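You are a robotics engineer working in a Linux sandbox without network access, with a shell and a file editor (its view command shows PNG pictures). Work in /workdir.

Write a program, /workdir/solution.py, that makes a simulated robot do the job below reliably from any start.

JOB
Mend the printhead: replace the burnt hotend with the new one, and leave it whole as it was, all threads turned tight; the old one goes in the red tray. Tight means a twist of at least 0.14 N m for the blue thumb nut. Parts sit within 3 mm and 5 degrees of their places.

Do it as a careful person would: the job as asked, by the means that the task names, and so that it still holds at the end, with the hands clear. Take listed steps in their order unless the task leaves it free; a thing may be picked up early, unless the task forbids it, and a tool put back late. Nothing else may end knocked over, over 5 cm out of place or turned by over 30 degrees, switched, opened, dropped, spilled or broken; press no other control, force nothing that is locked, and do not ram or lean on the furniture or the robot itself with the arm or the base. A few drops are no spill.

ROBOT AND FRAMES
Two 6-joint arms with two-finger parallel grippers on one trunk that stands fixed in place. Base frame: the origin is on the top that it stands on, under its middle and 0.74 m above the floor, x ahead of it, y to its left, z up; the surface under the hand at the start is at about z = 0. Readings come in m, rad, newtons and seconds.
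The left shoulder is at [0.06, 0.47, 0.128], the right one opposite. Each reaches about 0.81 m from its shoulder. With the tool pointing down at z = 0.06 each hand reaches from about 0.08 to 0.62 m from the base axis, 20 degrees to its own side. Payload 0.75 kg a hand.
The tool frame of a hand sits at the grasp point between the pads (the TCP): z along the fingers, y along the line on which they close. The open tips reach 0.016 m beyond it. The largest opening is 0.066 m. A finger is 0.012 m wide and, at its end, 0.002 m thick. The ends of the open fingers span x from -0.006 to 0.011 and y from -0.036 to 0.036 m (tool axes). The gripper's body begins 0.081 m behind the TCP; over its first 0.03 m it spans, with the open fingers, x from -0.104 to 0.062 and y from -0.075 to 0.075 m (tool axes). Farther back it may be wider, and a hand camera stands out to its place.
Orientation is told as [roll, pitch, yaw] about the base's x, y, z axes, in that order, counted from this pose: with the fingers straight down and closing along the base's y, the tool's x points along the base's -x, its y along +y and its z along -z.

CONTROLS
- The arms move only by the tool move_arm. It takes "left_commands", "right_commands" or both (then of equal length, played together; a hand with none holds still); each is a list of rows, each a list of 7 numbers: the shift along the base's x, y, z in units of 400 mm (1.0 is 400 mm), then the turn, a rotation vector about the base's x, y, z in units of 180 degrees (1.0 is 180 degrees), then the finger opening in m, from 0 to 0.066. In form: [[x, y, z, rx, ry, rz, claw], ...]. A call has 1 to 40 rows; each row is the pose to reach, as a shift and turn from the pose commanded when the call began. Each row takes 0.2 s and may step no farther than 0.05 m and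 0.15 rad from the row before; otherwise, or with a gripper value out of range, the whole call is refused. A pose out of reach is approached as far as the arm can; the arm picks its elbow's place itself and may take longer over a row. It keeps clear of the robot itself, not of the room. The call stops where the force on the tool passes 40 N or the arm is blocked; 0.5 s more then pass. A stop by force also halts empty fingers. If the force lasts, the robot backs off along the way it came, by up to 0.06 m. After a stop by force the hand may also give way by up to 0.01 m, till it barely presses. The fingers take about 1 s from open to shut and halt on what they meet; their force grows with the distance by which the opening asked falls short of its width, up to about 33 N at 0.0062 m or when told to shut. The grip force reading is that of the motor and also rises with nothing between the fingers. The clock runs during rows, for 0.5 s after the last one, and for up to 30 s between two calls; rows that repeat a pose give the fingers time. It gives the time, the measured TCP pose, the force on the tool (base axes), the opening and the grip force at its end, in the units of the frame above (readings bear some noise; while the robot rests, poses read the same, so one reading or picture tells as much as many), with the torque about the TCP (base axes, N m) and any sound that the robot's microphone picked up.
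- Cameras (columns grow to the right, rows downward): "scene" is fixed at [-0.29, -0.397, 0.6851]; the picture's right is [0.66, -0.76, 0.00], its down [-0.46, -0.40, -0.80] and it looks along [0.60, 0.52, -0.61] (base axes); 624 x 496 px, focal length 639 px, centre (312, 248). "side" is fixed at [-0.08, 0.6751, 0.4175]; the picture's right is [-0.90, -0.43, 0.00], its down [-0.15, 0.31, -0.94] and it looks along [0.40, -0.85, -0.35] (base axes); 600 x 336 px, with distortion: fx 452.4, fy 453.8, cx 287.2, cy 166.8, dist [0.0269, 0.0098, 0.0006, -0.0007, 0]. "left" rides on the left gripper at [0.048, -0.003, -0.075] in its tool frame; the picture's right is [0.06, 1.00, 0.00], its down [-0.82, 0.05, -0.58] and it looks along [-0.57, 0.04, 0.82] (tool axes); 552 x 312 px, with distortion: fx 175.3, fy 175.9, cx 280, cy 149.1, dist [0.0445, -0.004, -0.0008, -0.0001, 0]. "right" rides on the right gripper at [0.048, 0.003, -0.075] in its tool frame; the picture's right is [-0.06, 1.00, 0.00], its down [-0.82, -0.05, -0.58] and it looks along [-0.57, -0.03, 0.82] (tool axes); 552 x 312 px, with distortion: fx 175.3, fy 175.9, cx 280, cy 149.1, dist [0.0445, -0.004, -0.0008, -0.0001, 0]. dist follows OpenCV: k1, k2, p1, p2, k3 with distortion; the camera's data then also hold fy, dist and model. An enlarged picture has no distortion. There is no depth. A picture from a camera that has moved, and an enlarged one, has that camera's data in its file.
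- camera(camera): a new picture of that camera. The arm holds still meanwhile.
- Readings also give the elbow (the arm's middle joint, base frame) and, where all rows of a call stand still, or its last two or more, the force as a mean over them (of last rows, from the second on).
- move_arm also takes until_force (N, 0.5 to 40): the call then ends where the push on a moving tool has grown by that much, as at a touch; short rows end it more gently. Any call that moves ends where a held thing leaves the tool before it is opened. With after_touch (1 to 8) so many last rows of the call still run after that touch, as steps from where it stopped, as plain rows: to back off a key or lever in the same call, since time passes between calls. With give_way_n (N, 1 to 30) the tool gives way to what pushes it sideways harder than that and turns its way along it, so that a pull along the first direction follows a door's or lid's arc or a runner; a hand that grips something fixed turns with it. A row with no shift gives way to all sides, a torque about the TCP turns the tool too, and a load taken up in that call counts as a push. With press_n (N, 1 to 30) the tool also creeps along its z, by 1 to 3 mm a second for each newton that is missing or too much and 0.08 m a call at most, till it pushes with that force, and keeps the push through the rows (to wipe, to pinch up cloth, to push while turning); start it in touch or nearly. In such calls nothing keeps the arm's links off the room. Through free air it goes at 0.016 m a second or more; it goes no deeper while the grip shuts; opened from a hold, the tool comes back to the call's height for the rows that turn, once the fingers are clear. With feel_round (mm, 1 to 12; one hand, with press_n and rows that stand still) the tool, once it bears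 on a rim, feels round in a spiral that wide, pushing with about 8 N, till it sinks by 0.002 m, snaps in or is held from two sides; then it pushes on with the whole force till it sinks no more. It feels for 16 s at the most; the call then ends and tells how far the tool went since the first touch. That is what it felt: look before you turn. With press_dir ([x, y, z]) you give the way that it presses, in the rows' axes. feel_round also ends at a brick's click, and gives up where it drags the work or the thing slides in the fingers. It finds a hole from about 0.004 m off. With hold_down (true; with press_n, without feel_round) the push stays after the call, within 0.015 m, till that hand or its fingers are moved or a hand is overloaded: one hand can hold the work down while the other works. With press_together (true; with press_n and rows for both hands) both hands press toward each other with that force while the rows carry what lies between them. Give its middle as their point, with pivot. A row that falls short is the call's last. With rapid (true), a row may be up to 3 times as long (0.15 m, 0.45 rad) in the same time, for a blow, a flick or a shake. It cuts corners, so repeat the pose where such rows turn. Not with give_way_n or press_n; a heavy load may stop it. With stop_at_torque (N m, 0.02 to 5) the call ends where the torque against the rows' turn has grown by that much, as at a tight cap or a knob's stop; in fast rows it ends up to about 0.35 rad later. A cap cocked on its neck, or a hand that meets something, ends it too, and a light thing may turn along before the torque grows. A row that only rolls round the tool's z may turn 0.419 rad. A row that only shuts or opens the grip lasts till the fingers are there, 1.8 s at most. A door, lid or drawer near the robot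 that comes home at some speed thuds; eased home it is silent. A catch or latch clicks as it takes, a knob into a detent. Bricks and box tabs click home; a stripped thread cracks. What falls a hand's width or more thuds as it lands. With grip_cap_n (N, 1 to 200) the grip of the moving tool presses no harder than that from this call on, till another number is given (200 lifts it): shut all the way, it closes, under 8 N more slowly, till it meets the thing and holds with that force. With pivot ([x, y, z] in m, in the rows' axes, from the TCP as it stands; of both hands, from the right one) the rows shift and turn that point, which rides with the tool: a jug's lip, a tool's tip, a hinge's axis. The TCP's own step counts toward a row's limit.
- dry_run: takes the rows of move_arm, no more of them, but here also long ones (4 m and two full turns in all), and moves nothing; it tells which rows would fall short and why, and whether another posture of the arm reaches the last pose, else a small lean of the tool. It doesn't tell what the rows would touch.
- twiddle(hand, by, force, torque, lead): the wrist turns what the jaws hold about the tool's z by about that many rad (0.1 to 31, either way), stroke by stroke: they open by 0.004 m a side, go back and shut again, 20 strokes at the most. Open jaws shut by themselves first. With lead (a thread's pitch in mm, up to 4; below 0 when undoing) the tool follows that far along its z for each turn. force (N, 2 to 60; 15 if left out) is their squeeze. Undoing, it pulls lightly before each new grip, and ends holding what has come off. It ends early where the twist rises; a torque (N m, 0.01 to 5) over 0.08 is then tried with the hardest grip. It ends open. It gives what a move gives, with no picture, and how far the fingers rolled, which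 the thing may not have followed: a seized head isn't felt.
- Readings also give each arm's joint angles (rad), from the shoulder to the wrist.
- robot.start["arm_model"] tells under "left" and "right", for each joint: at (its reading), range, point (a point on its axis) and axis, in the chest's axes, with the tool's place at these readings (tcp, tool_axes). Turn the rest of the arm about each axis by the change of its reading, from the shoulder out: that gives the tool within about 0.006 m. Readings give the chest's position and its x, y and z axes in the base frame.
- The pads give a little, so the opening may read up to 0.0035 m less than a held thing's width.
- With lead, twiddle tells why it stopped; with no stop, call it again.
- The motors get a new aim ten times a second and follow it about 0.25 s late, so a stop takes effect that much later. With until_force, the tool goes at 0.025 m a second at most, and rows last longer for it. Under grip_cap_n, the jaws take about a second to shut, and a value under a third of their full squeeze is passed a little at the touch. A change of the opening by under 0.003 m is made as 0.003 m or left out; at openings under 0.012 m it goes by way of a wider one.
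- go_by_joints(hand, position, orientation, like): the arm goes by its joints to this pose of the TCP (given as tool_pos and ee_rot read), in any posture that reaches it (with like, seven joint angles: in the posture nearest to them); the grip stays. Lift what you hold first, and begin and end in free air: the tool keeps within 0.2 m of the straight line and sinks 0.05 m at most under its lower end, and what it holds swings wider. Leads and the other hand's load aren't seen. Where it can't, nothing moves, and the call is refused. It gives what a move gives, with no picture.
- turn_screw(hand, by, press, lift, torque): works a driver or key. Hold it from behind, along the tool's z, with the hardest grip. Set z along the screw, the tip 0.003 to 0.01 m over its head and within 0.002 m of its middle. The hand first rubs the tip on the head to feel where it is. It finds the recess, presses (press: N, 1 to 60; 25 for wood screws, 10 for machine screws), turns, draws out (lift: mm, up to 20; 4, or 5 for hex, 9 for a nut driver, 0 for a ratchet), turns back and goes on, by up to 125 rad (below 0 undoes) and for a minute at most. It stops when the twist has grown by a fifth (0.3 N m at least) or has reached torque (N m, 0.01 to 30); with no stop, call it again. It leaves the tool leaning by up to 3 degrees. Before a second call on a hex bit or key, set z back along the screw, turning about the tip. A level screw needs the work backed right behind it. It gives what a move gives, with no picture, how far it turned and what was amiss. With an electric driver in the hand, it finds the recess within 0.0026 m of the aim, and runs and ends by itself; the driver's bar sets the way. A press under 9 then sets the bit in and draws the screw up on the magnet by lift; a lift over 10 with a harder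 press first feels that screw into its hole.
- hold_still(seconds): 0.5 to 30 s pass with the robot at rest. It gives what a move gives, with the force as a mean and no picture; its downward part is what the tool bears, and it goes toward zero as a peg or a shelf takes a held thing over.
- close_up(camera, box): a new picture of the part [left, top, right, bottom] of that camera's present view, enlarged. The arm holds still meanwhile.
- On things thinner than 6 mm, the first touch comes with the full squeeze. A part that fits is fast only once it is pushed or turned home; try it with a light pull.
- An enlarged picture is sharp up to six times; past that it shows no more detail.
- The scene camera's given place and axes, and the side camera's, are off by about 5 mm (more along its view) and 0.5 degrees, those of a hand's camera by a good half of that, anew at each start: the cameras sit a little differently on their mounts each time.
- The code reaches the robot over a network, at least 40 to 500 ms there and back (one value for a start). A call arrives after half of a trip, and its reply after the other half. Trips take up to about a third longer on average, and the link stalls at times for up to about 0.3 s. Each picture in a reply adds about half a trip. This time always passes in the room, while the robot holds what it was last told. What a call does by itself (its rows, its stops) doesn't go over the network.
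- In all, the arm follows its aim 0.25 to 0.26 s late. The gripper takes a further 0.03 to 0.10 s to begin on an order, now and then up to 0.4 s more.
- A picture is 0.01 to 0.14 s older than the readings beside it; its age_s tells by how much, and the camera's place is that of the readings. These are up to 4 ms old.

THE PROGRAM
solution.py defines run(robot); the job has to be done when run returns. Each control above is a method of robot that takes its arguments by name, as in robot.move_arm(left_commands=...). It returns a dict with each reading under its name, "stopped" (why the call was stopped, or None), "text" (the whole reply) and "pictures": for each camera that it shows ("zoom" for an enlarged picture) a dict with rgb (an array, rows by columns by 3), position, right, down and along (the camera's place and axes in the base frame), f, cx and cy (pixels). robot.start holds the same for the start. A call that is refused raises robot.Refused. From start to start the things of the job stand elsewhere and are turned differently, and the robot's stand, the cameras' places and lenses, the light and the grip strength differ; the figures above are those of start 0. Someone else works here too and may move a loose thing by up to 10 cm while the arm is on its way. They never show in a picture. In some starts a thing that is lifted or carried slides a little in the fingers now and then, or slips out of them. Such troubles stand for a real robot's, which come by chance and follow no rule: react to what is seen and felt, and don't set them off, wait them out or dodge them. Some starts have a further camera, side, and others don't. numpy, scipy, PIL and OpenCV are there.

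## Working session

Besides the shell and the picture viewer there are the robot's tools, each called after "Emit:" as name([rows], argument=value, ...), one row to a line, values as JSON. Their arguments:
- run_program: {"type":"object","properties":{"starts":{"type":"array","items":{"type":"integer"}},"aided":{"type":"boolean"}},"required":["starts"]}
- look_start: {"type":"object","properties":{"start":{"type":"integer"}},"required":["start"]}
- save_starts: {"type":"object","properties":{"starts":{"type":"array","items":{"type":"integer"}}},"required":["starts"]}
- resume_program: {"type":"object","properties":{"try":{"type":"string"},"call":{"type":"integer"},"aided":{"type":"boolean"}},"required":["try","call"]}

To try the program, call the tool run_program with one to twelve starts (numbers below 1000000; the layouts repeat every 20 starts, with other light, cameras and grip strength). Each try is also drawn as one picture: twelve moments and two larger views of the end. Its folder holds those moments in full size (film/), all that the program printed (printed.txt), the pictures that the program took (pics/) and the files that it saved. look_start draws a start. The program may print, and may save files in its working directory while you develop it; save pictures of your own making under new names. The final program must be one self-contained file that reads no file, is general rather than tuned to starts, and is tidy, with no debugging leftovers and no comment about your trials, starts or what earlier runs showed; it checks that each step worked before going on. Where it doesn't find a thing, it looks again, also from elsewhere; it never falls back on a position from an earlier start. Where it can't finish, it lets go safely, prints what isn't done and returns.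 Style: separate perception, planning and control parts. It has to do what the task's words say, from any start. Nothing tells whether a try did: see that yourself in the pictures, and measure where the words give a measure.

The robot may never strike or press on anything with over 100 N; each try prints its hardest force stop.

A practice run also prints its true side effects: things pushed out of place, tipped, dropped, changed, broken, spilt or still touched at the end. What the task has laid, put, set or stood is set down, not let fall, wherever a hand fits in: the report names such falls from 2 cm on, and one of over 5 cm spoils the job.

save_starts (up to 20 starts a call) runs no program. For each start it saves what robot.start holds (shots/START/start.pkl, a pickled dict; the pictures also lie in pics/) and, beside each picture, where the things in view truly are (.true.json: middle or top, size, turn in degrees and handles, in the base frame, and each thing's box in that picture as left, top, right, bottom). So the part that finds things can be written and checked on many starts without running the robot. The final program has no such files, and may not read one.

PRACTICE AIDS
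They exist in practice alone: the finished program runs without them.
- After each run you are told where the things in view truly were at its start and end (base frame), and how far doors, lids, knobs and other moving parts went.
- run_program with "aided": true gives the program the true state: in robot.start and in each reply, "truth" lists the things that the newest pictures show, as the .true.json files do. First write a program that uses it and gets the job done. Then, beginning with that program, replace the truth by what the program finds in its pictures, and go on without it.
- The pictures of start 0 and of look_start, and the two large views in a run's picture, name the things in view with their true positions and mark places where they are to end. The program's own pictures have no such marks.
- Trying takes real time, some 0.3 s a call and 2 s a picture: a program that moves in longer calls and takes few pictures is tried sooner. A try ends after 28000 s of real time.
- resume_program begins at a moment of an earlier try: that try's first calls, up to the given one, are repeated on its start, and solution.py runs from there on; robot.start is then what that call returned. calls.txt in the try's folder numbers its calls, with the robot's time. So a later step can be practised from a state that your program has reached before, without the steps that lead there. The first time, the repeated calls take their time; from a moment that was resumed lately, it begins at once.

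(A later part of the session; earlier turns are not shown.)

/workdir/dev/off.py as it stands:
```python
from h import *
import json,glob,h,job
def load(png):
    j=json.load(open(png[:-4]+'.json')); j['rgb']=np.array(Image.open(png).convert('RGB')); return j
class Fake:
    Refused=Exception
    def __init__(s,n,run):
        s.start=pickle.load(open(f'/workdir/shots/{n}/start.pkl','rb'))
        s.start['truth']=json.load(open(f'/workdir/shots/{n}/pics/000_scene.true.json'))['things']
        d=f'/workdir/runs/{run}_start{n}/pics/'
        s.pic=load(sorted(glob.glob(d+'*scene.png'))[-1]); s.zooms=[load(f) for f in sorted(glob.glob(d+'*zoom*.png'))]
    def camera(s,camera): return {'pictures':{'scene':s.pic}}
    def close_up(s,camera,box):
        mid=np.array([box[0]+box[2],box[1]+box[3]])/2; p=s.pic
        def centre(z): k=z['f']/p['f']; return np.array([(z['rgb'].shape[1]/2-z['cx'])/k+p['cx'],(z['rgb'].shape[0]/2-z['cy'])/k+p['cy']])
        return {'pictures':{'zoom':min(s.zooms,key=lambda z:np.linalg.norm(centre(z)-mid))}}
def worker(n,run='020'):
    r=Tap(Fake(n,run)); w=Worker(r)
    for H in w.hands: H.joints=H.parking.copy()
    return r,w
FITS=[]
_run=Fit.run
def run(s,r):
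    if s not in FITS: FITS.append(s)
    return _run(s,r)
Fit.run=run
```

```bash
cd /workdir; cat src/80_work.py src/90_job.py
```

```text
# ======================================================================================
# Control, part 2: handling parts
# ======================================================================================

FINE = slack(0.6, 0.8, 1.3)
COARSE = slack(1.5, 1.5, 1.5)
FULL_ROLL = 2.95
HARDEST_GRIP = 200
TIGHT = 0.14
EMPTY = 8 * MM


class Worker:
    """Picks and puts, with a look before and after each contact."""

    def __init__(self, robot):
        self.hands = left, right = Hand(robot, "left"), Hand(robot, "right")
        left.partner, right.partner = right, left
        self.eyes = Eyes(robot, self.hands)
        self.bench = self.planner = None

    def get_ready(self):
        for hand in self.hands:
            hand.jump(hand.chain.forward(hand.parking))
        self.bench = self.eyes.survey()
        self.planner = Planner(self.bench, self.hands, self.eyes.scene_camera[:3, 3])

    def holder(self, part):
        return next((hand for hand in self.hands if hand.held is part), None)

    # ---- knowing where things are

    def cruise(self, hand, target):
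        hand.recall(target)
        hand.follow(self.planner.route(hand, target))

    def park(self, hand):
        parking = hand.chain.forward(hand.parking)
        if np.linalg.norm((hand.tool - parking)[:3, 3]) > 0.04:
            self.cruise(hand, parking)
        if not hand.aim_known:
            hand.jump(parking)

    def withdraw(self, hand):
        """Parks an empty hand; one with a load only rises over all things."""
        if not hand.held:
            return self.park(hand)
        hand.move(shifted(hand.tool, Z * max(CRUISING_HEIGHT - hand.bottom(hand.tool), 0)), stride=0.008, free=False)
        if not hand.aim_known:
            hand.jump(hand.tool)

    def knows(self, part):
        return part in self.bench.bodies or self.holder(part) is not None

    def take_stock(self, built_in_too=False):
        """With both hands out of the way, makes sure where each part is, and seeks those that are lost."""
        bench = self.bench
        for hand in self.hands:
            self.withdraw(hand)
        for part in bench.loose + bench.built_in * built_in_too:
            if not self.eyes.still_there(part):
                bench.remove(part)
        for part in bench.parts:
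            if not (self.knows(part) or self.eyes.find_seated(part)):
                self.seek(part)

    def seek(self, part):
        """Looks for a lost part with the scene camera, then from above with each hand's."""
        for _ in range(2):
            if self.eyes.find(part, self.eyes.shoot(self.eyes.scene_view())):
                return
            for hand in self.hands:
                self.park(hand)
        for hand in sorted(self.hands, key=lambda hand: -hand.outward @ part.position):
            for lookout in self.planner.lookouts(hand, part.position):
                if hand.held or self.knows(part):
                    break
                hand.opening = FULL_OPENING
                self.travel(hand, lookout)
                self.glance(hand)
                self.eyes.find(part, self.eyes.shoot(self.eyes.hand_view(hand)))
            self.park(hand)
        self.eyes.refuted.clear()

    # ---- moving by sight

    def travel(self, hand, target):
        self.park(hand.partner)
        if not hand.calibrated:
            self.calibrate(hand)
        self.cruise(hand, target)

    def calibrate(self, hand):
        """Learns the hand's camera and its joints' offsets from high over the board."""
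        opening, hand.opening = hand.opening, 0.045
        over = self.bench.stand.position + hand.outward * 0.13 + [0.03, 0, 0.16]
        self.cruise(hand, pose(over, FINGERS_DOWN))
        self.eyes.calibrate(hand)
        self.eyes.look(hand)
        hand.opening = opening

    def glance(self, hand, *part_and_leeway):
        """A look that the work can do without; tells whether all showed as expected."""
        try:
            self.eyes.look(hand, *part_and_leeway)
        except Trouble:
            return False
        return True

    def align(self, hand, target, looks=3):
        """Looks at the held part and steers in turn, till a look finds the hand at target()."""
        for _ in range(looks):
            self.eyes.look(hand, hand.held)
            if within(hand.tool, target(), 1.3 * FINE):
                return
            hand.steer(target(), FINE)

    # ---- taking

    def reach_for(self, hand, part, tool, opening):
        """Brings the open fingers round a part; tool is their pose for it as it is now believed."""
        planned, pads = part.pose, carry(tool, PADS)
        leeway = BUILT_IN if part in self.bench.built_in else LEANING

        def over(height):
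            if angle_between(planned[:3, 2], part.axis) > 30 * DEG:
                raise Trouble(f"the {part.name} does not lie as it seemed to")
            swivelled = turned_about(tool, pads, Z * step_between(planned, part.pose)[5])
            return shifted(swivelled, carry(part.pose @ inverse(planned), pads) - pads + Z * height)

        hand.opening = opening
        self.travel(hand, over(0.045))
        if not self.glance(hand, part, leeway):
            if part in self.bench.loose:
                self.eyes.find_again(hand, part)
            raise Trouble(f"the {part.name} is not where it was expected")
        hand.move(over(0.035), over(0.025), stride=0.008)
        hand.steer(over(0.025), slack(1.2, 1.5, 3))
        hand.move(over(0.005), stride=0.006)
        self.eyes.look(hand, part, leeway)
        hand.steer(over(0), COARSE)

    def grip(self, hand, part, width, force=None):
        opening = hand.opening
        hand.shut(force or part.kind.squeeze)
        if abs(hand.width - width + 1 * MM) > 2.5 * MM:
            hand.open(opening)
            raise Trouble(f"the fingers did not close on the {part.name}")

    def lift(self, hand, part):
        """Takes up a gripped part and sees how it sits in the fingers."""
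        height = part.kind.entries[0] + 0.015 if part in self.bench.built_in else 0.02
        hand.take(part)
        self.bench.remove(part)
        hand.move(shifted(hand.tool, Z * height), stride=0.006, free=False)
        self.eyes.look(hand, part)

    def pick(self, part, places, **how):
        """Takes a part up in a way that suits one of the places; tells the hand, if there is a way."""
        plan = self.planner.transfer(part, part.pose, places, **how)
        if plan.hand:
            try:
                self.reach_for(plan.hand, part, plan.tool, plan.opening)
                self.grip(plan.hand, part, plan.width)
                self.lift(plan.hand, part)
            except Trouble:
                self.planner.failed.append(plan.tool)
                raise
        return plan.hand

    def fetch(self, part, places, in_line=False):
        """Gets a part into a hand so that it can go to one of places(); lays it anew if need be."""
        for attempt in range(6):
            if not self.knows(part):
                raise Trouble(f"the {part.name} is not in sight")
            hand = self.holder(part) or self.pick(part, places(), in_line=in_line, grace=min(attempt, 1))
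            if hand and (hand.holds_in_line or not in_line) and self.planner.place_for_load(hand, places()) is not None:
                return hand
            self.lay_anew(part, places(), in_line)
            self.take_stock()
        raise Trouble(f"the {part.name} can't be taken in a way that suits")

    def lay_anew(self, part, goals=(), in_line=False):
        """Lays a part down in the handiest way that can be reached from how it is now."""
        for places in self.planner.stopovers(part, goals, in_line):
            hand = (self.holder(part) or self.pick(part, places)
                    or self.pick(part, places, approaches=STRAIGHT + ASKEW, grace=1))
            if hand and self.planner.place_for_load(hand, places) is not None:
                return self.set_down(hand, self.bench.board, places)
        raise Trouble(f"neither hand can move the {part.name}")

    # ---- putting

    def bring_over(self, hand, base, places, height):
        """Carries the held part to that height over the best of the places; tells the way down."""
        part = hand.held
        frame = self.planner.place_for_load(hand, places)
        if frame is None:
            raise Trouble(f"the {part.name} can't be put down as it is held")
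        seat, grasp = inverse(base.pose) @ frame, hand.grasp

        def aim(rise):
            if hand.width < EMPTY:
                raise Trouble(f"the {part.name} slipped out")
            if not within(grasp, hand.grasp, slack(5, 10)):
                raise Trouble(f"the {part.name} slid in the fingers")
            return shifted(base.pose @ seat @ inverse(hand.grasp), Z * rise)

        def over(rise):
            twist = step_between(base.pose @ seat, part.pose)[5] if part.stands_round(frame) else 0
            return turned_about(aim(rise), (base.pose @ seat)[:3, 3], Z * twist)

        self.travel(hand, aim(height + 0.022))
        self.glance(hand, part)
        hand.move(over(height + 0.012), over(height), stride=0.006)
        return over

    def release(self, hand, group):
        """Opens the fingers and takes them away upward."""
        group.append(hand.held)
        hand.open(opening_for(hand.width))
        hand.move(shifted(hand.tool, Z * 0.035), stride=0.008)

    def set_down(self, hand, base, places):
        part = hand.held
        over = self.bring_over(hand, base, places, 0.03)
        if base in self.bench.loose and not self.eyes.still_there(base):
            raise Trouble(f"the {base.name} is not where it was expected")
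        for height, stride in ((0.006, 0.006), (-0.002, 0.002)):
            hand.move(over(height), stride=stride, free=height > 0)
            self.glance(hand, part)
        self.release(hand, self.bench.loose)
        self.glance(hand, part, LEANING)

    def put_aside(self, part):
        def places():
            return self.planner.free_places(part, UPRIGHT)

        if part in self.bench.nuts and part in self.bench.built_in:
            self.unscrew(part)
        self.set_down(self.fetch(part, places), self.bench.board, places())

    def scrap(self, part):
        def places():
            if not self.knows(self.bench.tray):
                raise Trouble("the tray is not in sight")
            return self.planner.tray_places(part)

        self.set_down(self.fetch(part, places), self.bench.tray, places())

    def ease_past(self, hand, over, entry, passed):
        """Lowers the held part past a rim; till passed(), circles it on the rim under a light push."""
        part = hand.held
        for _ in range(3):
            hand.move(over(entry + 3 * MM), stride=0.003, free=False)
            self.align(hand, lambda: over(entry + 3 * MM))
            for radius in np.array([0, 1.2, 2, 3]) * MM:
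                pushed = over(entry - 5 * MM)
                circle = [shifted(pushed, turn(Z * angle) @ X * radius) for angle in YAWS[::2].tolist() * 2 if radius]
                hand.move(*circle, pushed, stride=0.004 if radius else 0.002, free=False)
                self.eyes.look(hand, part)
                if passed():
                    return
        raise Trouble(f"the {part.name} catches on its way in")

    def push_home(self, hand, over):
        """Pushes the held part harder and harder toward its seat, till it is seen there."""
        for push in np.array([3, 5, 8]) * MM:
            hand.move(over(-push), stride=0.002, free=False)
            self.eyes.look(hand, hand.held)
            if self.bench.rise(hand.held) < SEATED:
                return

    def bring_to_seat(self, part, height, in_line=False):
        """Fetches a part to that height over where it meets the printhead; tells the hand and the way down."""
        def seat():
            return [(0, self.bench.seat(part))]

        hand = self.fetch(part, seat, in_line)
        return hand, self.bring_over(hand, self.bench.stand, seat(), part.kind.entries[0] + height)

    def build_in(self, part):
        hand, over = self.bring_to_seat(part, 0.012)
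        self.eyes.look(hand, part)
        for entry in part.kind.entries:
            self.ease_past(hand, over, entry, lambda: self.bench.rise(part) < entry - 2.5 * MM)
        self.push_home(hand, over)
        self.release(hand, self.bench.built_in)
        self.eyes.look(hand, part, BUILT_IN)

    # ---- the thumb nuts

    def centre_on(self, hand, nut):
        """Sets the open fingers round a nut on its stud, whatever the wrist's roll."""
        self.eyes.look(hand, nut, BUILT_IN)
        tool = pose(nut.position, self.bench.stand.pose[:3, :3]) @ inverse(Hold(NUT_GRIP, 0).pose)
        hand.steer(turned_about(tool, nut.position, Z * step_between(tool, hand.tool)[5]), slack(1, 1, 1.3))

    def reach_for_nut(self, nut):
        """Brings the better placed hand round a nut on its stud, with the wrist rolled fully clockwise."""
        frame = pose(nut.position, self.bench.stand.pose[:3, :3])
        hand, tool = self.planner.transfer(nut, frame, [(0, frame)], in_line=True)[1:3]
        if hand is None:
            raise Trouble("neither hand reaches the thumb nut")
        twist = -0.9 * FULL_ROLL - hand.roll_sign * hand.chain.posture(tool)[5]
        self.reach_for(hand, nut, turned_about(tool, nut.position, Z * twist), opening_for(NUT_GRIP.width))
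        hand.roll_to(-FULL_ROLL)
        return hand

    def unscrew(self, nut):
        """Turns a nut off its stud, stroke by stroke, and takes it up."""
        hand = self.reach_for_nut(nut)
        for _ in range(14):
            self.centre_on(hand, nut)
            height = self.bench.rise(nut)
            self.grip(hand, nut, NUT_GRIP.width)
            hand.roll_to(FULL_ROLL)
            if height > 5 * MM and self.comes_off(hand, nut):
                return self.lift(hand, nut)
            hand.open(opening_for(NUT_GRIP.width))
            hand.roll_to(-FULL_ROLL)
        raise Trouble("the thumb nut does not come off")

    def comes_off(self, hand, nut):
        """Pulls lightly at a gripped nut, and sees whether it follows."""
        self.eyes.look(hand, nut, BUILT_IN)
        before, start = self.bench.rise(nut), hand.tool
        hand.move(shifted(start, Z * 4 * MM), free=False)
        self.eyes.look(hand, nut, BUILT_IN)
        if self.bench.rise(nut) > before + 1.2 * MM:
            return True
        hand.move(start, free=False)
        return False

    def start_thread(self, nut):
        """Sets a nut on its stud and gives it a first turn under a light push; tells the hand."""
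        def on_stud(play):
            return self.bench.off_centre(nut) < play and self.bench.rise(nut) < entry + 0.3 * MM

        (hand, over), entry = self.bring_to_seat(nut, 0.009, in_line=True), nut.kind.entries[0]
        for _ in range(4):
            hand.roll_to(FULL_ROLL)
            self.eyes.look(hand, nut)
            self.ease_past(hand, over, entry, lambda: on_stud(1 * MM))
            hand.roll_to(-FULL_ROLL)
            self.eyes.look(hand, nut)
            if self.bench.rise(nut) < 2.5 * MM:
                hand.grasp = nut.end_for_end(hand.grasp)
                raise Trouble("the thumb nut slides down its stud, so it is the wrong way up")
            if on_stud(1.6 * MM):
                hand.open(opening_for(NUT_GRIP.width))
                self.bench.built_in.append(nut)
                return hand
            hand.move(shifted(hand.tool, Z * 0.012), free=False)
        raise Trouble("the thumb nut does not stay on its stud")

    def screw_on(self, nut):
        """Runs a nut down its stud, till two strokes in a row have found it tight."""
        hand = self.reach_for_nut(nut) if nut in self.bench.built_in else self.start_thread(nut)
        tight_strokes = 0
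        for stroke in range(15):
            hand.roll_to(FULL_ROLL)
            self.centre_on(hand, nut)
            near_seat = self.bench.rise(nut) < 2.2 * MM
            self.grip(hand, nut, NUT_GRIP.width, HARDEST_GRIP if near_seat else nut.kind.squeeze)
            if stroke >= 3 and self.bench.rise(nut) > 5.3 * MM and self.comes_off(hand, nut):
                self.lift(hand, nut)
                raise Trouble("the thumb nut did not take its thread")
            twist = self.wind(hand, 0.12 if tight_strokes else 0.25 if near_seat else 1.5)
            hand.open(opening_for(NUT_GRIP.width))
            tight_strokes = tight_strokes + 1 if near_seat and twist > 1.1 * TIGHT else 0
            if tight_strokes == 2:
                return self.bench.tight.append(nut)
        raise Trouble("the thumb nut does not get tight")

    @staticmethod
    def wind(hand, step):
        """One clockwise stroke in steps, till the twist is ample or the fingers slip; tells the twist."""
        twists = [0]
        for roll in np.linspace(FULL_ROLL, -FULL_ROLL, round(2 * FULL_ROLL / step) + 1)[1:]:
            hand.roll_to(roll)
            twists.append(hand.twist)
            if twists[-1] > 1.6 * TIGHT or min(twists[-1 - round(0.5 / step):]) > 0.75 * TIGHT:
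                break
        return max(twists)

    # ---- getting out of trouble

    def back_off(self, hand):
        """Takes a hand up and away, with its load; one that can't be made out is laid down."""
        if hand.held and hand.width < EMPTY:
            hand.held = None
        if not hand.held and hand.opening == 0:
            hand.open(opening_for(hand.width))
        self.withdraw(hand)
        if hand.held and not self.glance(hand, hand.held):
            self.lay_anew(hand.held)

    def recover(self):
        for hand in self.hands:
            self.back_off(hand)
        self.eyes.resurvey()

    def let_go(self):
        """Sets down what is held, where that can still be done, and takes the hands away."""
        for hand in self.hands:
            with contextlib.suppress(Trouble):
                if hand.held:
                    self.lay_anew(hand.held)
            with contextlib.suppress(Trouble):
                self.back_off(hand)


# ======================================================================================
# The job
# ======================================================================================

Step = namedtuple("Step", "words action part")
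MOST_STEPS = 32
MOST_TROUBLES_IN_A_ROW = 10


def steps_left(worker):
    """The steps still to take, in their order, as follows from the bench.

    A lost part may lie under another, so it holds up no step that can be taken without it.
    """
    bench = worker.bench
    lost = [part for part in bench.parts if not worker.knows(part)]
    in_the_way = [] if bench.seated(bench.new) else [*bench.nuts, bench.cover]
    if not in_the_way and not bench.seated(bench.cover):
        in_the_way = bench.nuts
    take_off = [Step("take off the {}", worker.put_aside, part)
                for part in in_the_way if part not in bench.loose + lost]
    scrap = [] if bench.in_tray(bench.burnt) else [Step("lay the {} in the tray", worker.scrap, bench.burnt)]
    fit = [Step("fit the {}", worker.build_in, part) for part in (bench.new, bench.cover) if not bench.seated(part)]
    screw = [Step("screw a {} tight", worker.screw_on, nut)
             for nut in sorted(bench.nuts, key=lost.count) if nut not in bench.tight]
    return take_off + (fit + screw + scrap if bench.burnt in lost else scrap + fit + screw)


def work(worker):
    """Takes step after step; tells whether a last look at every part found none left."""
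    troubles = 0
    for _ in range(MOST_STEPS):
        try:
            if worker.bench is None:
                worker.get_ready()
            elif troubles:
                worker.recover()
            worker.take_stock(built_in_too=troubles > 0 or not steps_left(worker))
            steps = steps_left(worker)
            if not steps:
                return True
            steps[0].action(steps[0].part)
            troubles = 0
        except Trouble as trouble:
            print(f"Trouble: {trouble}.")
            troubles += 1
            if troubles == MOST_TROUBLES_IN_A_ROW:
                break
    return False


def run(robot):
    worker = Worker(robot)
    if work(worker):
        print("The hotend is replaced, the cover is on and both nuts are tight.")
    elif worker.bench is None:
        print("Nothing is done: the printhead was not found.")
    else:
        worker.let_go()
        left = [step.words.format(step.part.name) for step in steps_left(worker)]
        print("Not done:", "; ".join(left) or "the last check")
```

View /workdir/runs/039_start311/film.png

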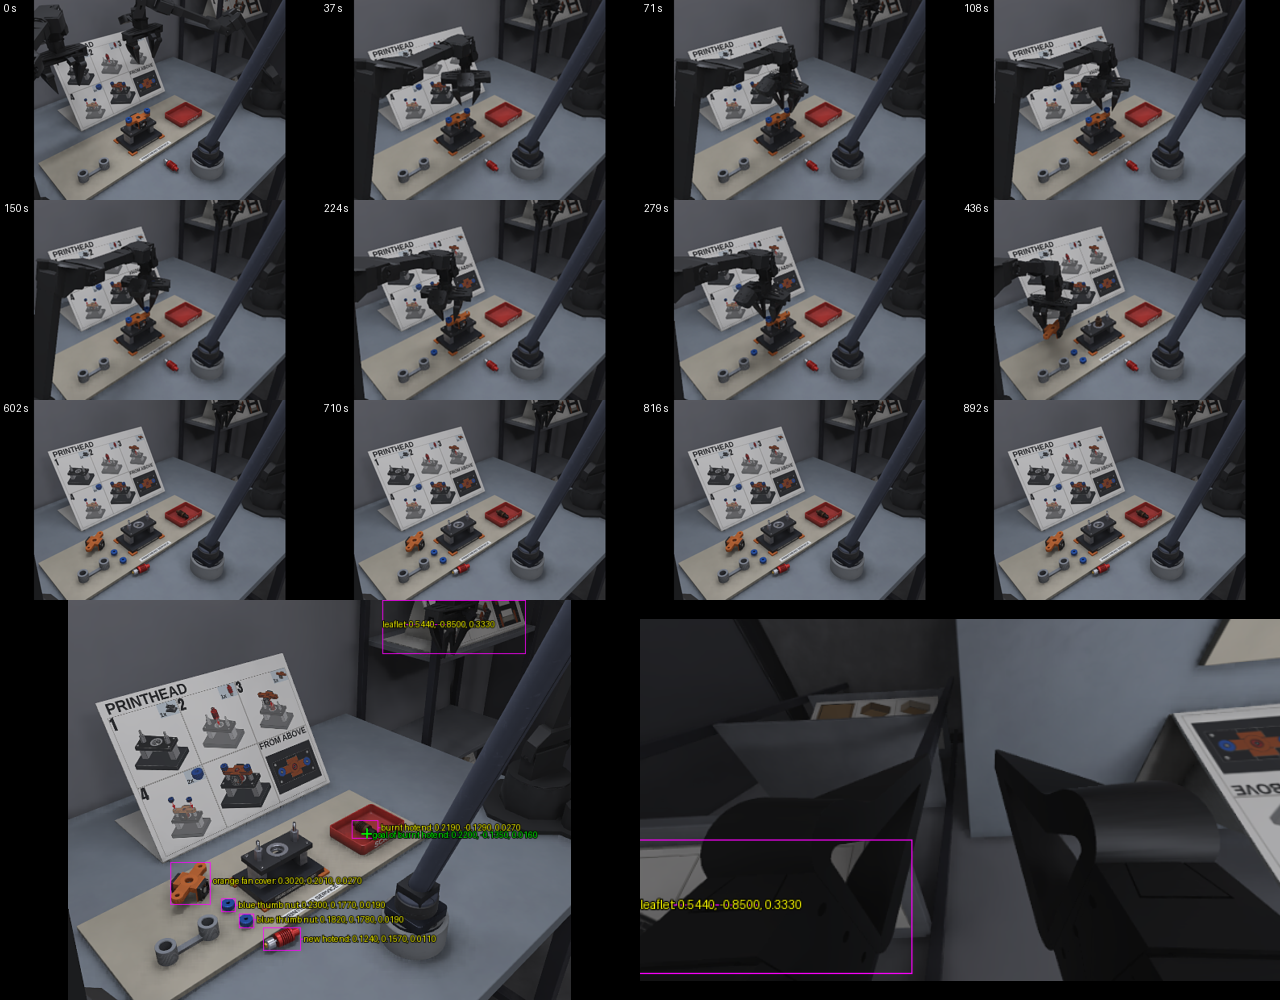

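```bash
cd /workdir; kill -0 $(cat /tmp/bash_jobs.1000/f345869b66e7/pid) && echo alive; tail -5 /tmp/bash_jobs.1000/f345869b66e7/stdout; cat dev/t13.py; cat dev/ed.py; cat build.py
```

```text
alive
66 new grace [320, 232] rel[35, 212] y29 gap 5 cost 9.0 w0.016 11s
71 new grace [62, 148] rel[-173, 78] y-55 gap 30 cost 13.9 w0.022 6s
72 new grace [120, 160] rel[-165, 140] y117 gap 30 cost 6.4 w0.016 7s
87 new grace [155, -61] rel[-80, -131] y76 gap 1 cost 8.5 w0.022 7s
91 new grace [38, 165] rel[-197, 95] y-31 gap 30 cost 10.9 w0.022 6s
from off import *
# planner check on all 20 layouts from the truth
def bench(n):
    r,w=worker(1); T=json.load(open(f'/workdir/shots/{n}/pics/000_scene.true.json'))['things']
    for c in ('side','left','right'):
        try: T+=json.load(open(f'/workdir/shots/{n}/pics/000_{c}.true.json'))['things']
        except Exception: pass
    d={t['name']:t for t in T}
    b=w.bench=w.eyes.bench=Bench(pose([*d['printhead']['centre'][:2],0.012]))
    tray=[t for k,t in d.items() if 'tray' in k][0]
    b.tray.pose=pose([*tray['centre'][:2],0.012]); h=d['new hotend']
    b.new.pose=pose(h['centre'],turn(Z*(h['yaw']+YAW0)*DEG)@LYING); b.loose=[b.tray,b.new]
    cam=pickle.load(open(f'/workdir/shots/{n}/start.pkl','rb'))['pictures']['scene']['position']
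    w.planner=Planner(b,w.hands,np.array(cam)); return w
YAW0=0
if __name__=='__main__':
  for n in (1,2,3,6,13,19):
    r,w=worker(n); b=w.bench=w.eyes.survey(); v=w.eyes.shoot(w.eyes.scene_view())
    ok=[w.eyes.find(p,v) for p in (b.tray,b.new)]
    t=[t for t in r.start['truth'] if t['name']=='new hotend'][0]
    print(n,ok,b.new.position/MM,np.degrees(np.arctan2(*b.new.axis[1::-1])).round(),t['centre'],t['yaw'])
import os; os.chdir('/workdir')
import glob
def P(k): return glob.glob(f'/workdir/src/{k}*.py')[0] if k.isdigit() else k
def sub(k,a,b,n=1):
    path=P(k); s=open(path).read(); assert s.count(a)>=1,(path,a); open(path,'w').write(s.replace(a,b) if n==0 else s.replace(a,b,n))
def between(k,a,b,new):
    path=P(k); s=open(path).read(); i=s.index(a); j=s.index(b,i) if b else len(s); open(path,'w').write(s[:i]+new+s[j:])
import glob,sys
text=''.join(open(f).read() for f in sorted(glob.glob('/workdir/src/*.py')))
open('/workdir/dev/job.py','w').write(text)
if 'final' in sys.argv: open('/workdir/solution.py','w').write(text)
compile(text,'job','exec'); print(len(text.splitlines()),'lines')
```

```bash
cd /workdir; cat src/70_hand.py; sed -n 1,130p src/50_bench.py
```

```text
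# ======================================================================================
# Control, part 1: one arm
# ======================================================================================

class Hand:
    """One arm with its gripper. Poses given to it and by it are the true ones.

    A joint sags below its aim, and sticks until the aim leads it by a dead band; the sag is
    learnt from each free move. Its reading is off by an offset that depends on the posture, and
    that each look measures anew.
    """

    DEAD_BAND = np.array([4.5, 9.5, 5, 1, 1, 3]) * 1e-3
    SCATTER = np.array([1.5, 3, 3.5, 2.5, 3, 3]) * 1e-3
    FIRM_TOUCH = 22

    def __init__(self, robot, side):
        self.robot, self.side, self.partner = robot, side, None
        self.chain = Chain(robot.start, side)
        self.offsets, self.seen_at, self.sightings = np.zeros(6), None, []
        self.sag = np.array([0, 15, 9, 0, 0, 0]) * 1e-3
        self.held = self.grasp = None
        self.opening, self.idle_torques = FULL_OPENING, []
        self.read(robot.start)
        self.aim, self.aim_known = self.joints.copy(), False
        self.mount, self.calibrated = inverse(self.tool) @ Picture(robot.start["pictures"][side]).read_pose, False
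        self.roll_sign = -np.sign(self.chain.axes[5] @ self.chain.tool[:3, 2])
        self.outward = Y * np.sign(self.chain.points[0, 1])
        self.parking, self.home = (self.chain.posture(pose(X * ahead + self.outward * aside + Z * 0.25, FINGERS_DOWN))
                                   for ahead, aside in ((0.36, 0.55), (0.22, 0.15)))

    def read(self, reply):
        side = self.side
        angles = np.array(reply[f"{side}_joint angles"])[Chain.MOVING]
        tool, jacobian = self.chain.jacobian(angles)
        self.joints = angles + np.linalg.pinv(jacobian[:3]) @ (reply[f"{side}_tool_pos"] - tool[:3, 3])
        self.width = reply[f"{side}_width"]
        self.push = np.linalg.norm(reply[f"{side}_wrist_force"])
        self.torque = -tool[:3, 2] @ reply[f"{side}_torque"]
        if self.held:
            self.held.pose = self.tool @ self.grasp

    @property
    def tool(self):
        return self.chain.forward(self.joints + self.offsets)

    @property
    def load(self):
        return [self.held] if self.held else []

    @property
    def holds_in_line(self):
        return angle_between(self.grasp[:3, 2], -Z) < 8 * DEG

    def shape(self, joints=None, openings=()):
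        """Fingers, gripper, forearm, upper arm and pedestal, as they are now unless told otherwise."""
        tool, points, _ = self.chain.lay_out(self.joints + self.offsets if joints is None else joints)
        fingers = finger_shape(*np.round(openings or [self.width], 4))
        return [Body("fingers", fingers, tool), Body("gripper", GRIPPER, tool),
                *(Body("arm", ARM_LINK, pose(points[2], swing(Z, points[end] - points[2]))) for end in (4, 1)),
                Body("pedestal", PEDESTAL, pose(points[0] * [1, 1, 0]))]

    def bottom(self, tool):
        """The height of the lowest point of the hand and its load at that pose."""
        motion = tool @ inverse(self.tool)
        return min(body.at(motion @ body.pose).bottom for body in (*self.shape()[:2], *self.load))

    def doubt(self):
        """How far off the believed pose may be, in mm and degrees."""
        if self.seen_at is None:
            return 12, 3
        moved = np.linalg.norm((self.joints - self.seen_at)[:5])
        return min(1 + 8 * moved, 12), min(0.4 + 2 * moved, 3)

    def joints_for(self, tool):
        joints = self.chain.solve(tool, self.joints + self.offsets)
        if joints is None:
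            raise Trouble("a pose is out of reach")
        return joints

    def correct(self, tool, clear, load_seen):
        """Takes in where a look found the tool, and what it holds; a clear look is remembered."""
        self.offsets = self.joints_for(tool) - self.joints
        self.seen_at = self.joints.copy()
        if clear:
            self.sightings.append((self.seen_at, self.offsets))
        if self.held:
            if load_seen:
                self.grasp = self.held.squared(inverse(tool) @ self.held.pose, 7 * DEG)
            self.held.pose = tool @ self.grasp

    def recall(self, target):
        """Takes up the offsets that were seen in the posture most like that for a target."""
        joints = self.chain.posture(target)
        if self.sightings and joints is not None:
            _, self.offsets = min(self.sightings, key=lambda sighting: np.linalg.norm((sighting[0] - joints)[:5]))
        if self.held:
            self.held.pose = self.tool @ self.grasp

    def take(self, part):
        """Notes that the fingers have closed on a part, and so have brought it to their middle."""
        grasp = part.squared(inverse(self.tool) @ part.pose)
        self.held, self.grasp = part, shifted(grasp, -Y * grasp[1, 3])
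        part.pose = self.tool @ self.grasp

    def order(self, control, **arguments):
        try:
            reply = getattr(self.robot, control)(**arguments)
        except self.robot.Refused as refusal:
            raise Trouble(f"the robot refused a move: {refusal}") from refusal
        self.read(reply)
        self.partner.read(reply)
        return reply

    def play(self, aims, **options):
        """Runs through the aims; raises Trouble if the arm ends early."""
        for first in range(0, len(aims), 40):
            start = self.chain.forward(self.aim)
            steps = [step_between(start, self.chain.forward(aim)) for aim in aims[first:first + 40]]
            rows = [[*map(float, step[:3] / 0.4), *map(float, step[3:] / np.pi), float(self.opening)] for step in steps]
            reply = self.order("move_arm", **{f"{self.side}_commands": rows}, **options)
            self.aim = np.array(aims[first:first + 40][-1])
            if reply["stopped"] or any("out of reach" in key for key in reply):
                for hand in (self, self.partner) if reply["stopped"] else (self,):
                    hand.aim, hand.aim_known = hand.joints.copy(), False
                raise Trouble(f"the arm stopped: {reply['stopped'] or 'out of reach'}")

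    def jump(self, target):
        """Goes through free air by the joints, which also makes the aim known exactly."""
        aim = self.joints_for(target) - self.offsets - self.sag
        command = self.chain.forward(aim)
        angles = Rotation.from_matrix(command[:3, :3] @ FINGERS_DOWN).as_euler("xyz")
        self.order("go_by_joints", hand=self.side, position=command[:3, 3].tolist(), orientation=angles.tolist(),
                   like=np.insert(aim, 2, 0).tolist())
        self.aim, self.aim_known = aim, True

    def follow(self, path, free=True):
        """Leads the joints along a path. A free move is one in which the hand touches nothing."""
        path = np.array([self.joints + self.offsets, *path]) - self.offsets
        ways = np.clip(np.diff(path, axis=0) / 0.0005, -1, 1)
        self.play(path - self.sag + self.DEAD_BAND * np.r_[ways[:1], ways])
        if free and self.aim_known:
            crept = np.abs(self.joints - path[0]) > 0.003
            way = np.where(np.abs(ways[-1]) == 1, ways[-1], np.sign(self.joints - path[0]) * crept)
            self.sag += 0.7 * np.abs(way) * (self.joints - self.aim + self.DEAD_BAND * way - self.sag)

    def move(self, *targets, stride=0.02, free=True):
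        """Goes through the targets in straight lines."""
        path = [self.joints + self.offsets]
        for target in targets:
            line = self.chain.line(path[-1], target, stride)
            if line is None:
                raise Trouble("a pose is out of reach")
            path += line
        self.follow(path[1:], free)

    def steer(self, target, tolerance, tries=8):
        """Closes in on a near target unless it meets something, moving only those joints that are likely to help."""
        for _ in range(tries):
            tool, jacobian = self.chain.jacobian(self.joints + self.offsets)
            error, effect = step_between(tool, target) / tolerance, jacobian / tolerance[:, None]
            if np.linalg.norm((target - tool)[:3, 3]) > 12 * MM:
                raise Trouble("something is in the hand's way")
            if np.abs(error).max() < 1 or self.push > self.FIRM_TOUCH:
                return
            options = []
            for chosen in map(np.array, itertools.product((0, 1), repeat=6)):
                used = effect * chosen
                change = np.linalg.solve(used.T @ used + np.eye(6) / 0.02 ** 2, used.T @ error)
                cost = np.sum((effect @ change - error) ** 2) + np.sum((used * self.SCATTER) ** 2) / 2
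                options.append((cost if chosen.any() else np.inf, change))
            self.follow([self.joints + self.offsets + min(options, key=lambda option: option[0])[1]])

    @property
    def roll(self):
        """The last joint's aim, counted anticlockwise as seen from behind the tool."""
        return self.aim[5] * self.roll_sign

    def roll_to(self, angle, stride=0.4):
        """Turns the tool about what its pads hold, with the three light joints of the wrist."""
        tool, jacobian = self.chain.jacobian(self.aim)
        sway = np.linalg.pinv(tool[:3, :2].T @ jacobian[:3, 3:5])
        pivot = self.grasp[:3, 3] if self.held else PADS
        aims = []
        for roll in np.linspace(self.roll, angle, int(abs(angle - self.roll) / stride) + 2)[1:]:
            back = pivot - turn(Z * (self.roll - roll)) @ pivot
            aims.append(np.r_[self.aim[:3], self.aim[3:5] + sway @ back[:2], roll * self.roll_sign])
        self.play(aims)
        if self.opening > 0 and len(aims) > 2:
            self.idle_torques.append(abs(self.torque))

    @property
    def twist(self):
        """The torque that resists a clockwise roll, less the joint's own friction."""
        return self.torque - np.mean(self.idle_torques)

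    def open(self, opening):
        self.held = self.grasp = None
        self.opening = opening
        self.play([self.aim])

    def shut(self, force):
        self.opening = 0.0
        self.play([self.aim], grip_cap_n=force)


# ======================================================================================
# Perception, part 2: what is believed about the bench, and looks that renew it
# ======================================================================================

class Trouble(Exception):
    """Something is not as it was expected."""


IN_BRACKETS = slack(0.5, 0.5, 0, 0)
RESTING = slack(3, 6, 0, 0)
LEANING = slack(3, 6, 1.5, 2.5)
PROPPED = slack(3, 6, 2, 12)
BUILT_IN = slack(0.7, 1, 2, 0.7)
IN_HAND = slack(1.5, 4)
SLIDING = slack(0.3, 3, 2.5)
FIXED_CAMERA = slack(0.4, 0.04)
SEATED = 1.5 * MM


def lattice(reach, step):
    """Level shifts on a square grid."""
    across = np.arange(-reach, reach + step / 2, step)
    return np.array([(x, y, 0) for x in across for y in across])


class Bench:
    """The bodies in the room, starting from the printhead whole on its board."""

    def __init__(self, frame):
        self.table = Body("table", TABLE, pose())
        self.board = Body("board", BOARD, frame)
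        self.stand = Body("printhead", STAND, frame)
        self.leaflet = Body("leaflet", LEAFLET_ROOM, frame)
        self.trunk = Body("trunk", TRUNK, pose())
        self.cover = Part("fan cover", COVER, frame, COVER_SEAT)
        self.burnt = Part("burnt hotend", BURNT_HOTEND, frame, HOTEND_SEAT)
        self.new = Part("new hotend", NEW_HOTEND, frame, HOTEND_SEAT)
        self.nuts = [Part("thumb nut", NUT, frame, seat) for seat in NUT_SEATS]
        self.tray = Part("tray", TRAY, frame)
        self.parts = [self.tray, self.cover, self.new, self.burnt, *self.nuts]
        self.built_in = [self.burnt, self.cover, *self.nuts]
        self.loose, self.tight = [], []

    @property
    def kit(self):
        return [self.board, self.stand, *self.built_in]

    @property
    def bodies(self):
        return [self.table, self.trunk, self.leaflet, *self.kit, *self.loose]

    def remove(self, part):
        for group in (self.built_in, self.loose, self.tight):
            if part in group:
                group.remove(part)

    def seat(self, part):
        return self.stand.pose @ part.seat

    def rise(self, part):
        """How far a part is above its seat."""
        return (part.pose - self.seat(part))[2, 3]

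    def off_centre(self, part):
        """How far a part is beside the axis of its seat."""
        return np.linalg.norm((part.pose - self.seat(part))[:2, 3])

    def seated(self, part):
        return part in self.built_in and self.rise(part) < SEATED

    def in_tray(self, part):
        inside = np.abs(carry(inverse(self.tray.pose), part.position)) < TRAY_INSIDE
        return part in self.loose and self.tray in self.loose and inside.all()

    def settle(self, part):
        """Turns over a round part on end, which looks much the same then, if that sets it better on the ground."""
        others = [body for body in self.bodies if body is not part]
        part.pose = min(part.pose, part.end_for_end(part.pose), key=lambda frame: abs(gap([part.at(frame)], others)))

    def height_under(self, points):
        above = np.r_[points[:, :2].mean(axis=0), 100.0]
        rays = (points - above) / np.linalg.norm(points - above, axis=1, keepdims=True)
        return above[2] + rays[:, 2] * cast([self.table, *self.kit, *self.loose], above, rays)[0]

    def grounds(self, eye, ray, lift):
        """The points of surfaces over which a ray passes at the height lift."""
        heights = np.arange(0, 0.12, 2 * MM)
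        points = eye + ray * ((heights + lift - eye[2]) / ray[2])[:, None]
        points[:, 2] = self.height_under(points)
        return points[np.abs(points[:, 2] - heights) < 1.01 * MM]


class Eyes:
    """The cameras. Each look corrects the bench, and the belief in where the hand is."""

    def __init__(self, robot, hands):
        self.robot, self.hands = robot, hands
        self.lenses = {name: Picture(data) for name, data in robot.start["pictures"].items()}
        self.scene_camera = self.lenses["scene"].read_pose
        self.bench, self.refuted = None, []

    def shoot(self, view):
        view.pictures.append(Picture(self.robot.camera(camera=view.name)["pictures"][view.name]))
        return view

    def enlarge(self, view, point, radius):
        """Adds a close-up of the ball of that radius round the point."""
        lens = self.lenses[view.name]
        middle, depth = lens.project(view.pose, point)
        height = np.clip(lens.focal[1] * radius / depth, lens.size[1] / 12, lens.size[1] / 2 - 1)
        half = height * lens.size / lens.size[1]
        middle = np.clip(middle, half, lens.size - half)
        box = [int(value) for value in np.r_[middle - half, middle + half]]
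        view.pictures.append(Picture(self.robot.close_up(camera=view.name, box=box)["pictures"]["zoom"]))
        return view

    def scene_view(self):
        blinds = [body for hand in self.hands for body in (*hand.shape(), *hand.load)]
        return View("scene", [], self.scene_camera, blinds)

    def hand_view(self, hand):
        return View(hand.side, [], hand.tool @ hand.mount, [*hand.partner.shape(), hand.shape()[0]])

    def survey(self):
        """Finds the printhead on its board, and thereby where the scene camera truly is."""
        view = self.shoot(self.scene_view())
        for frame in self._guess_benches(view):
            bench = Bench(frame)
```

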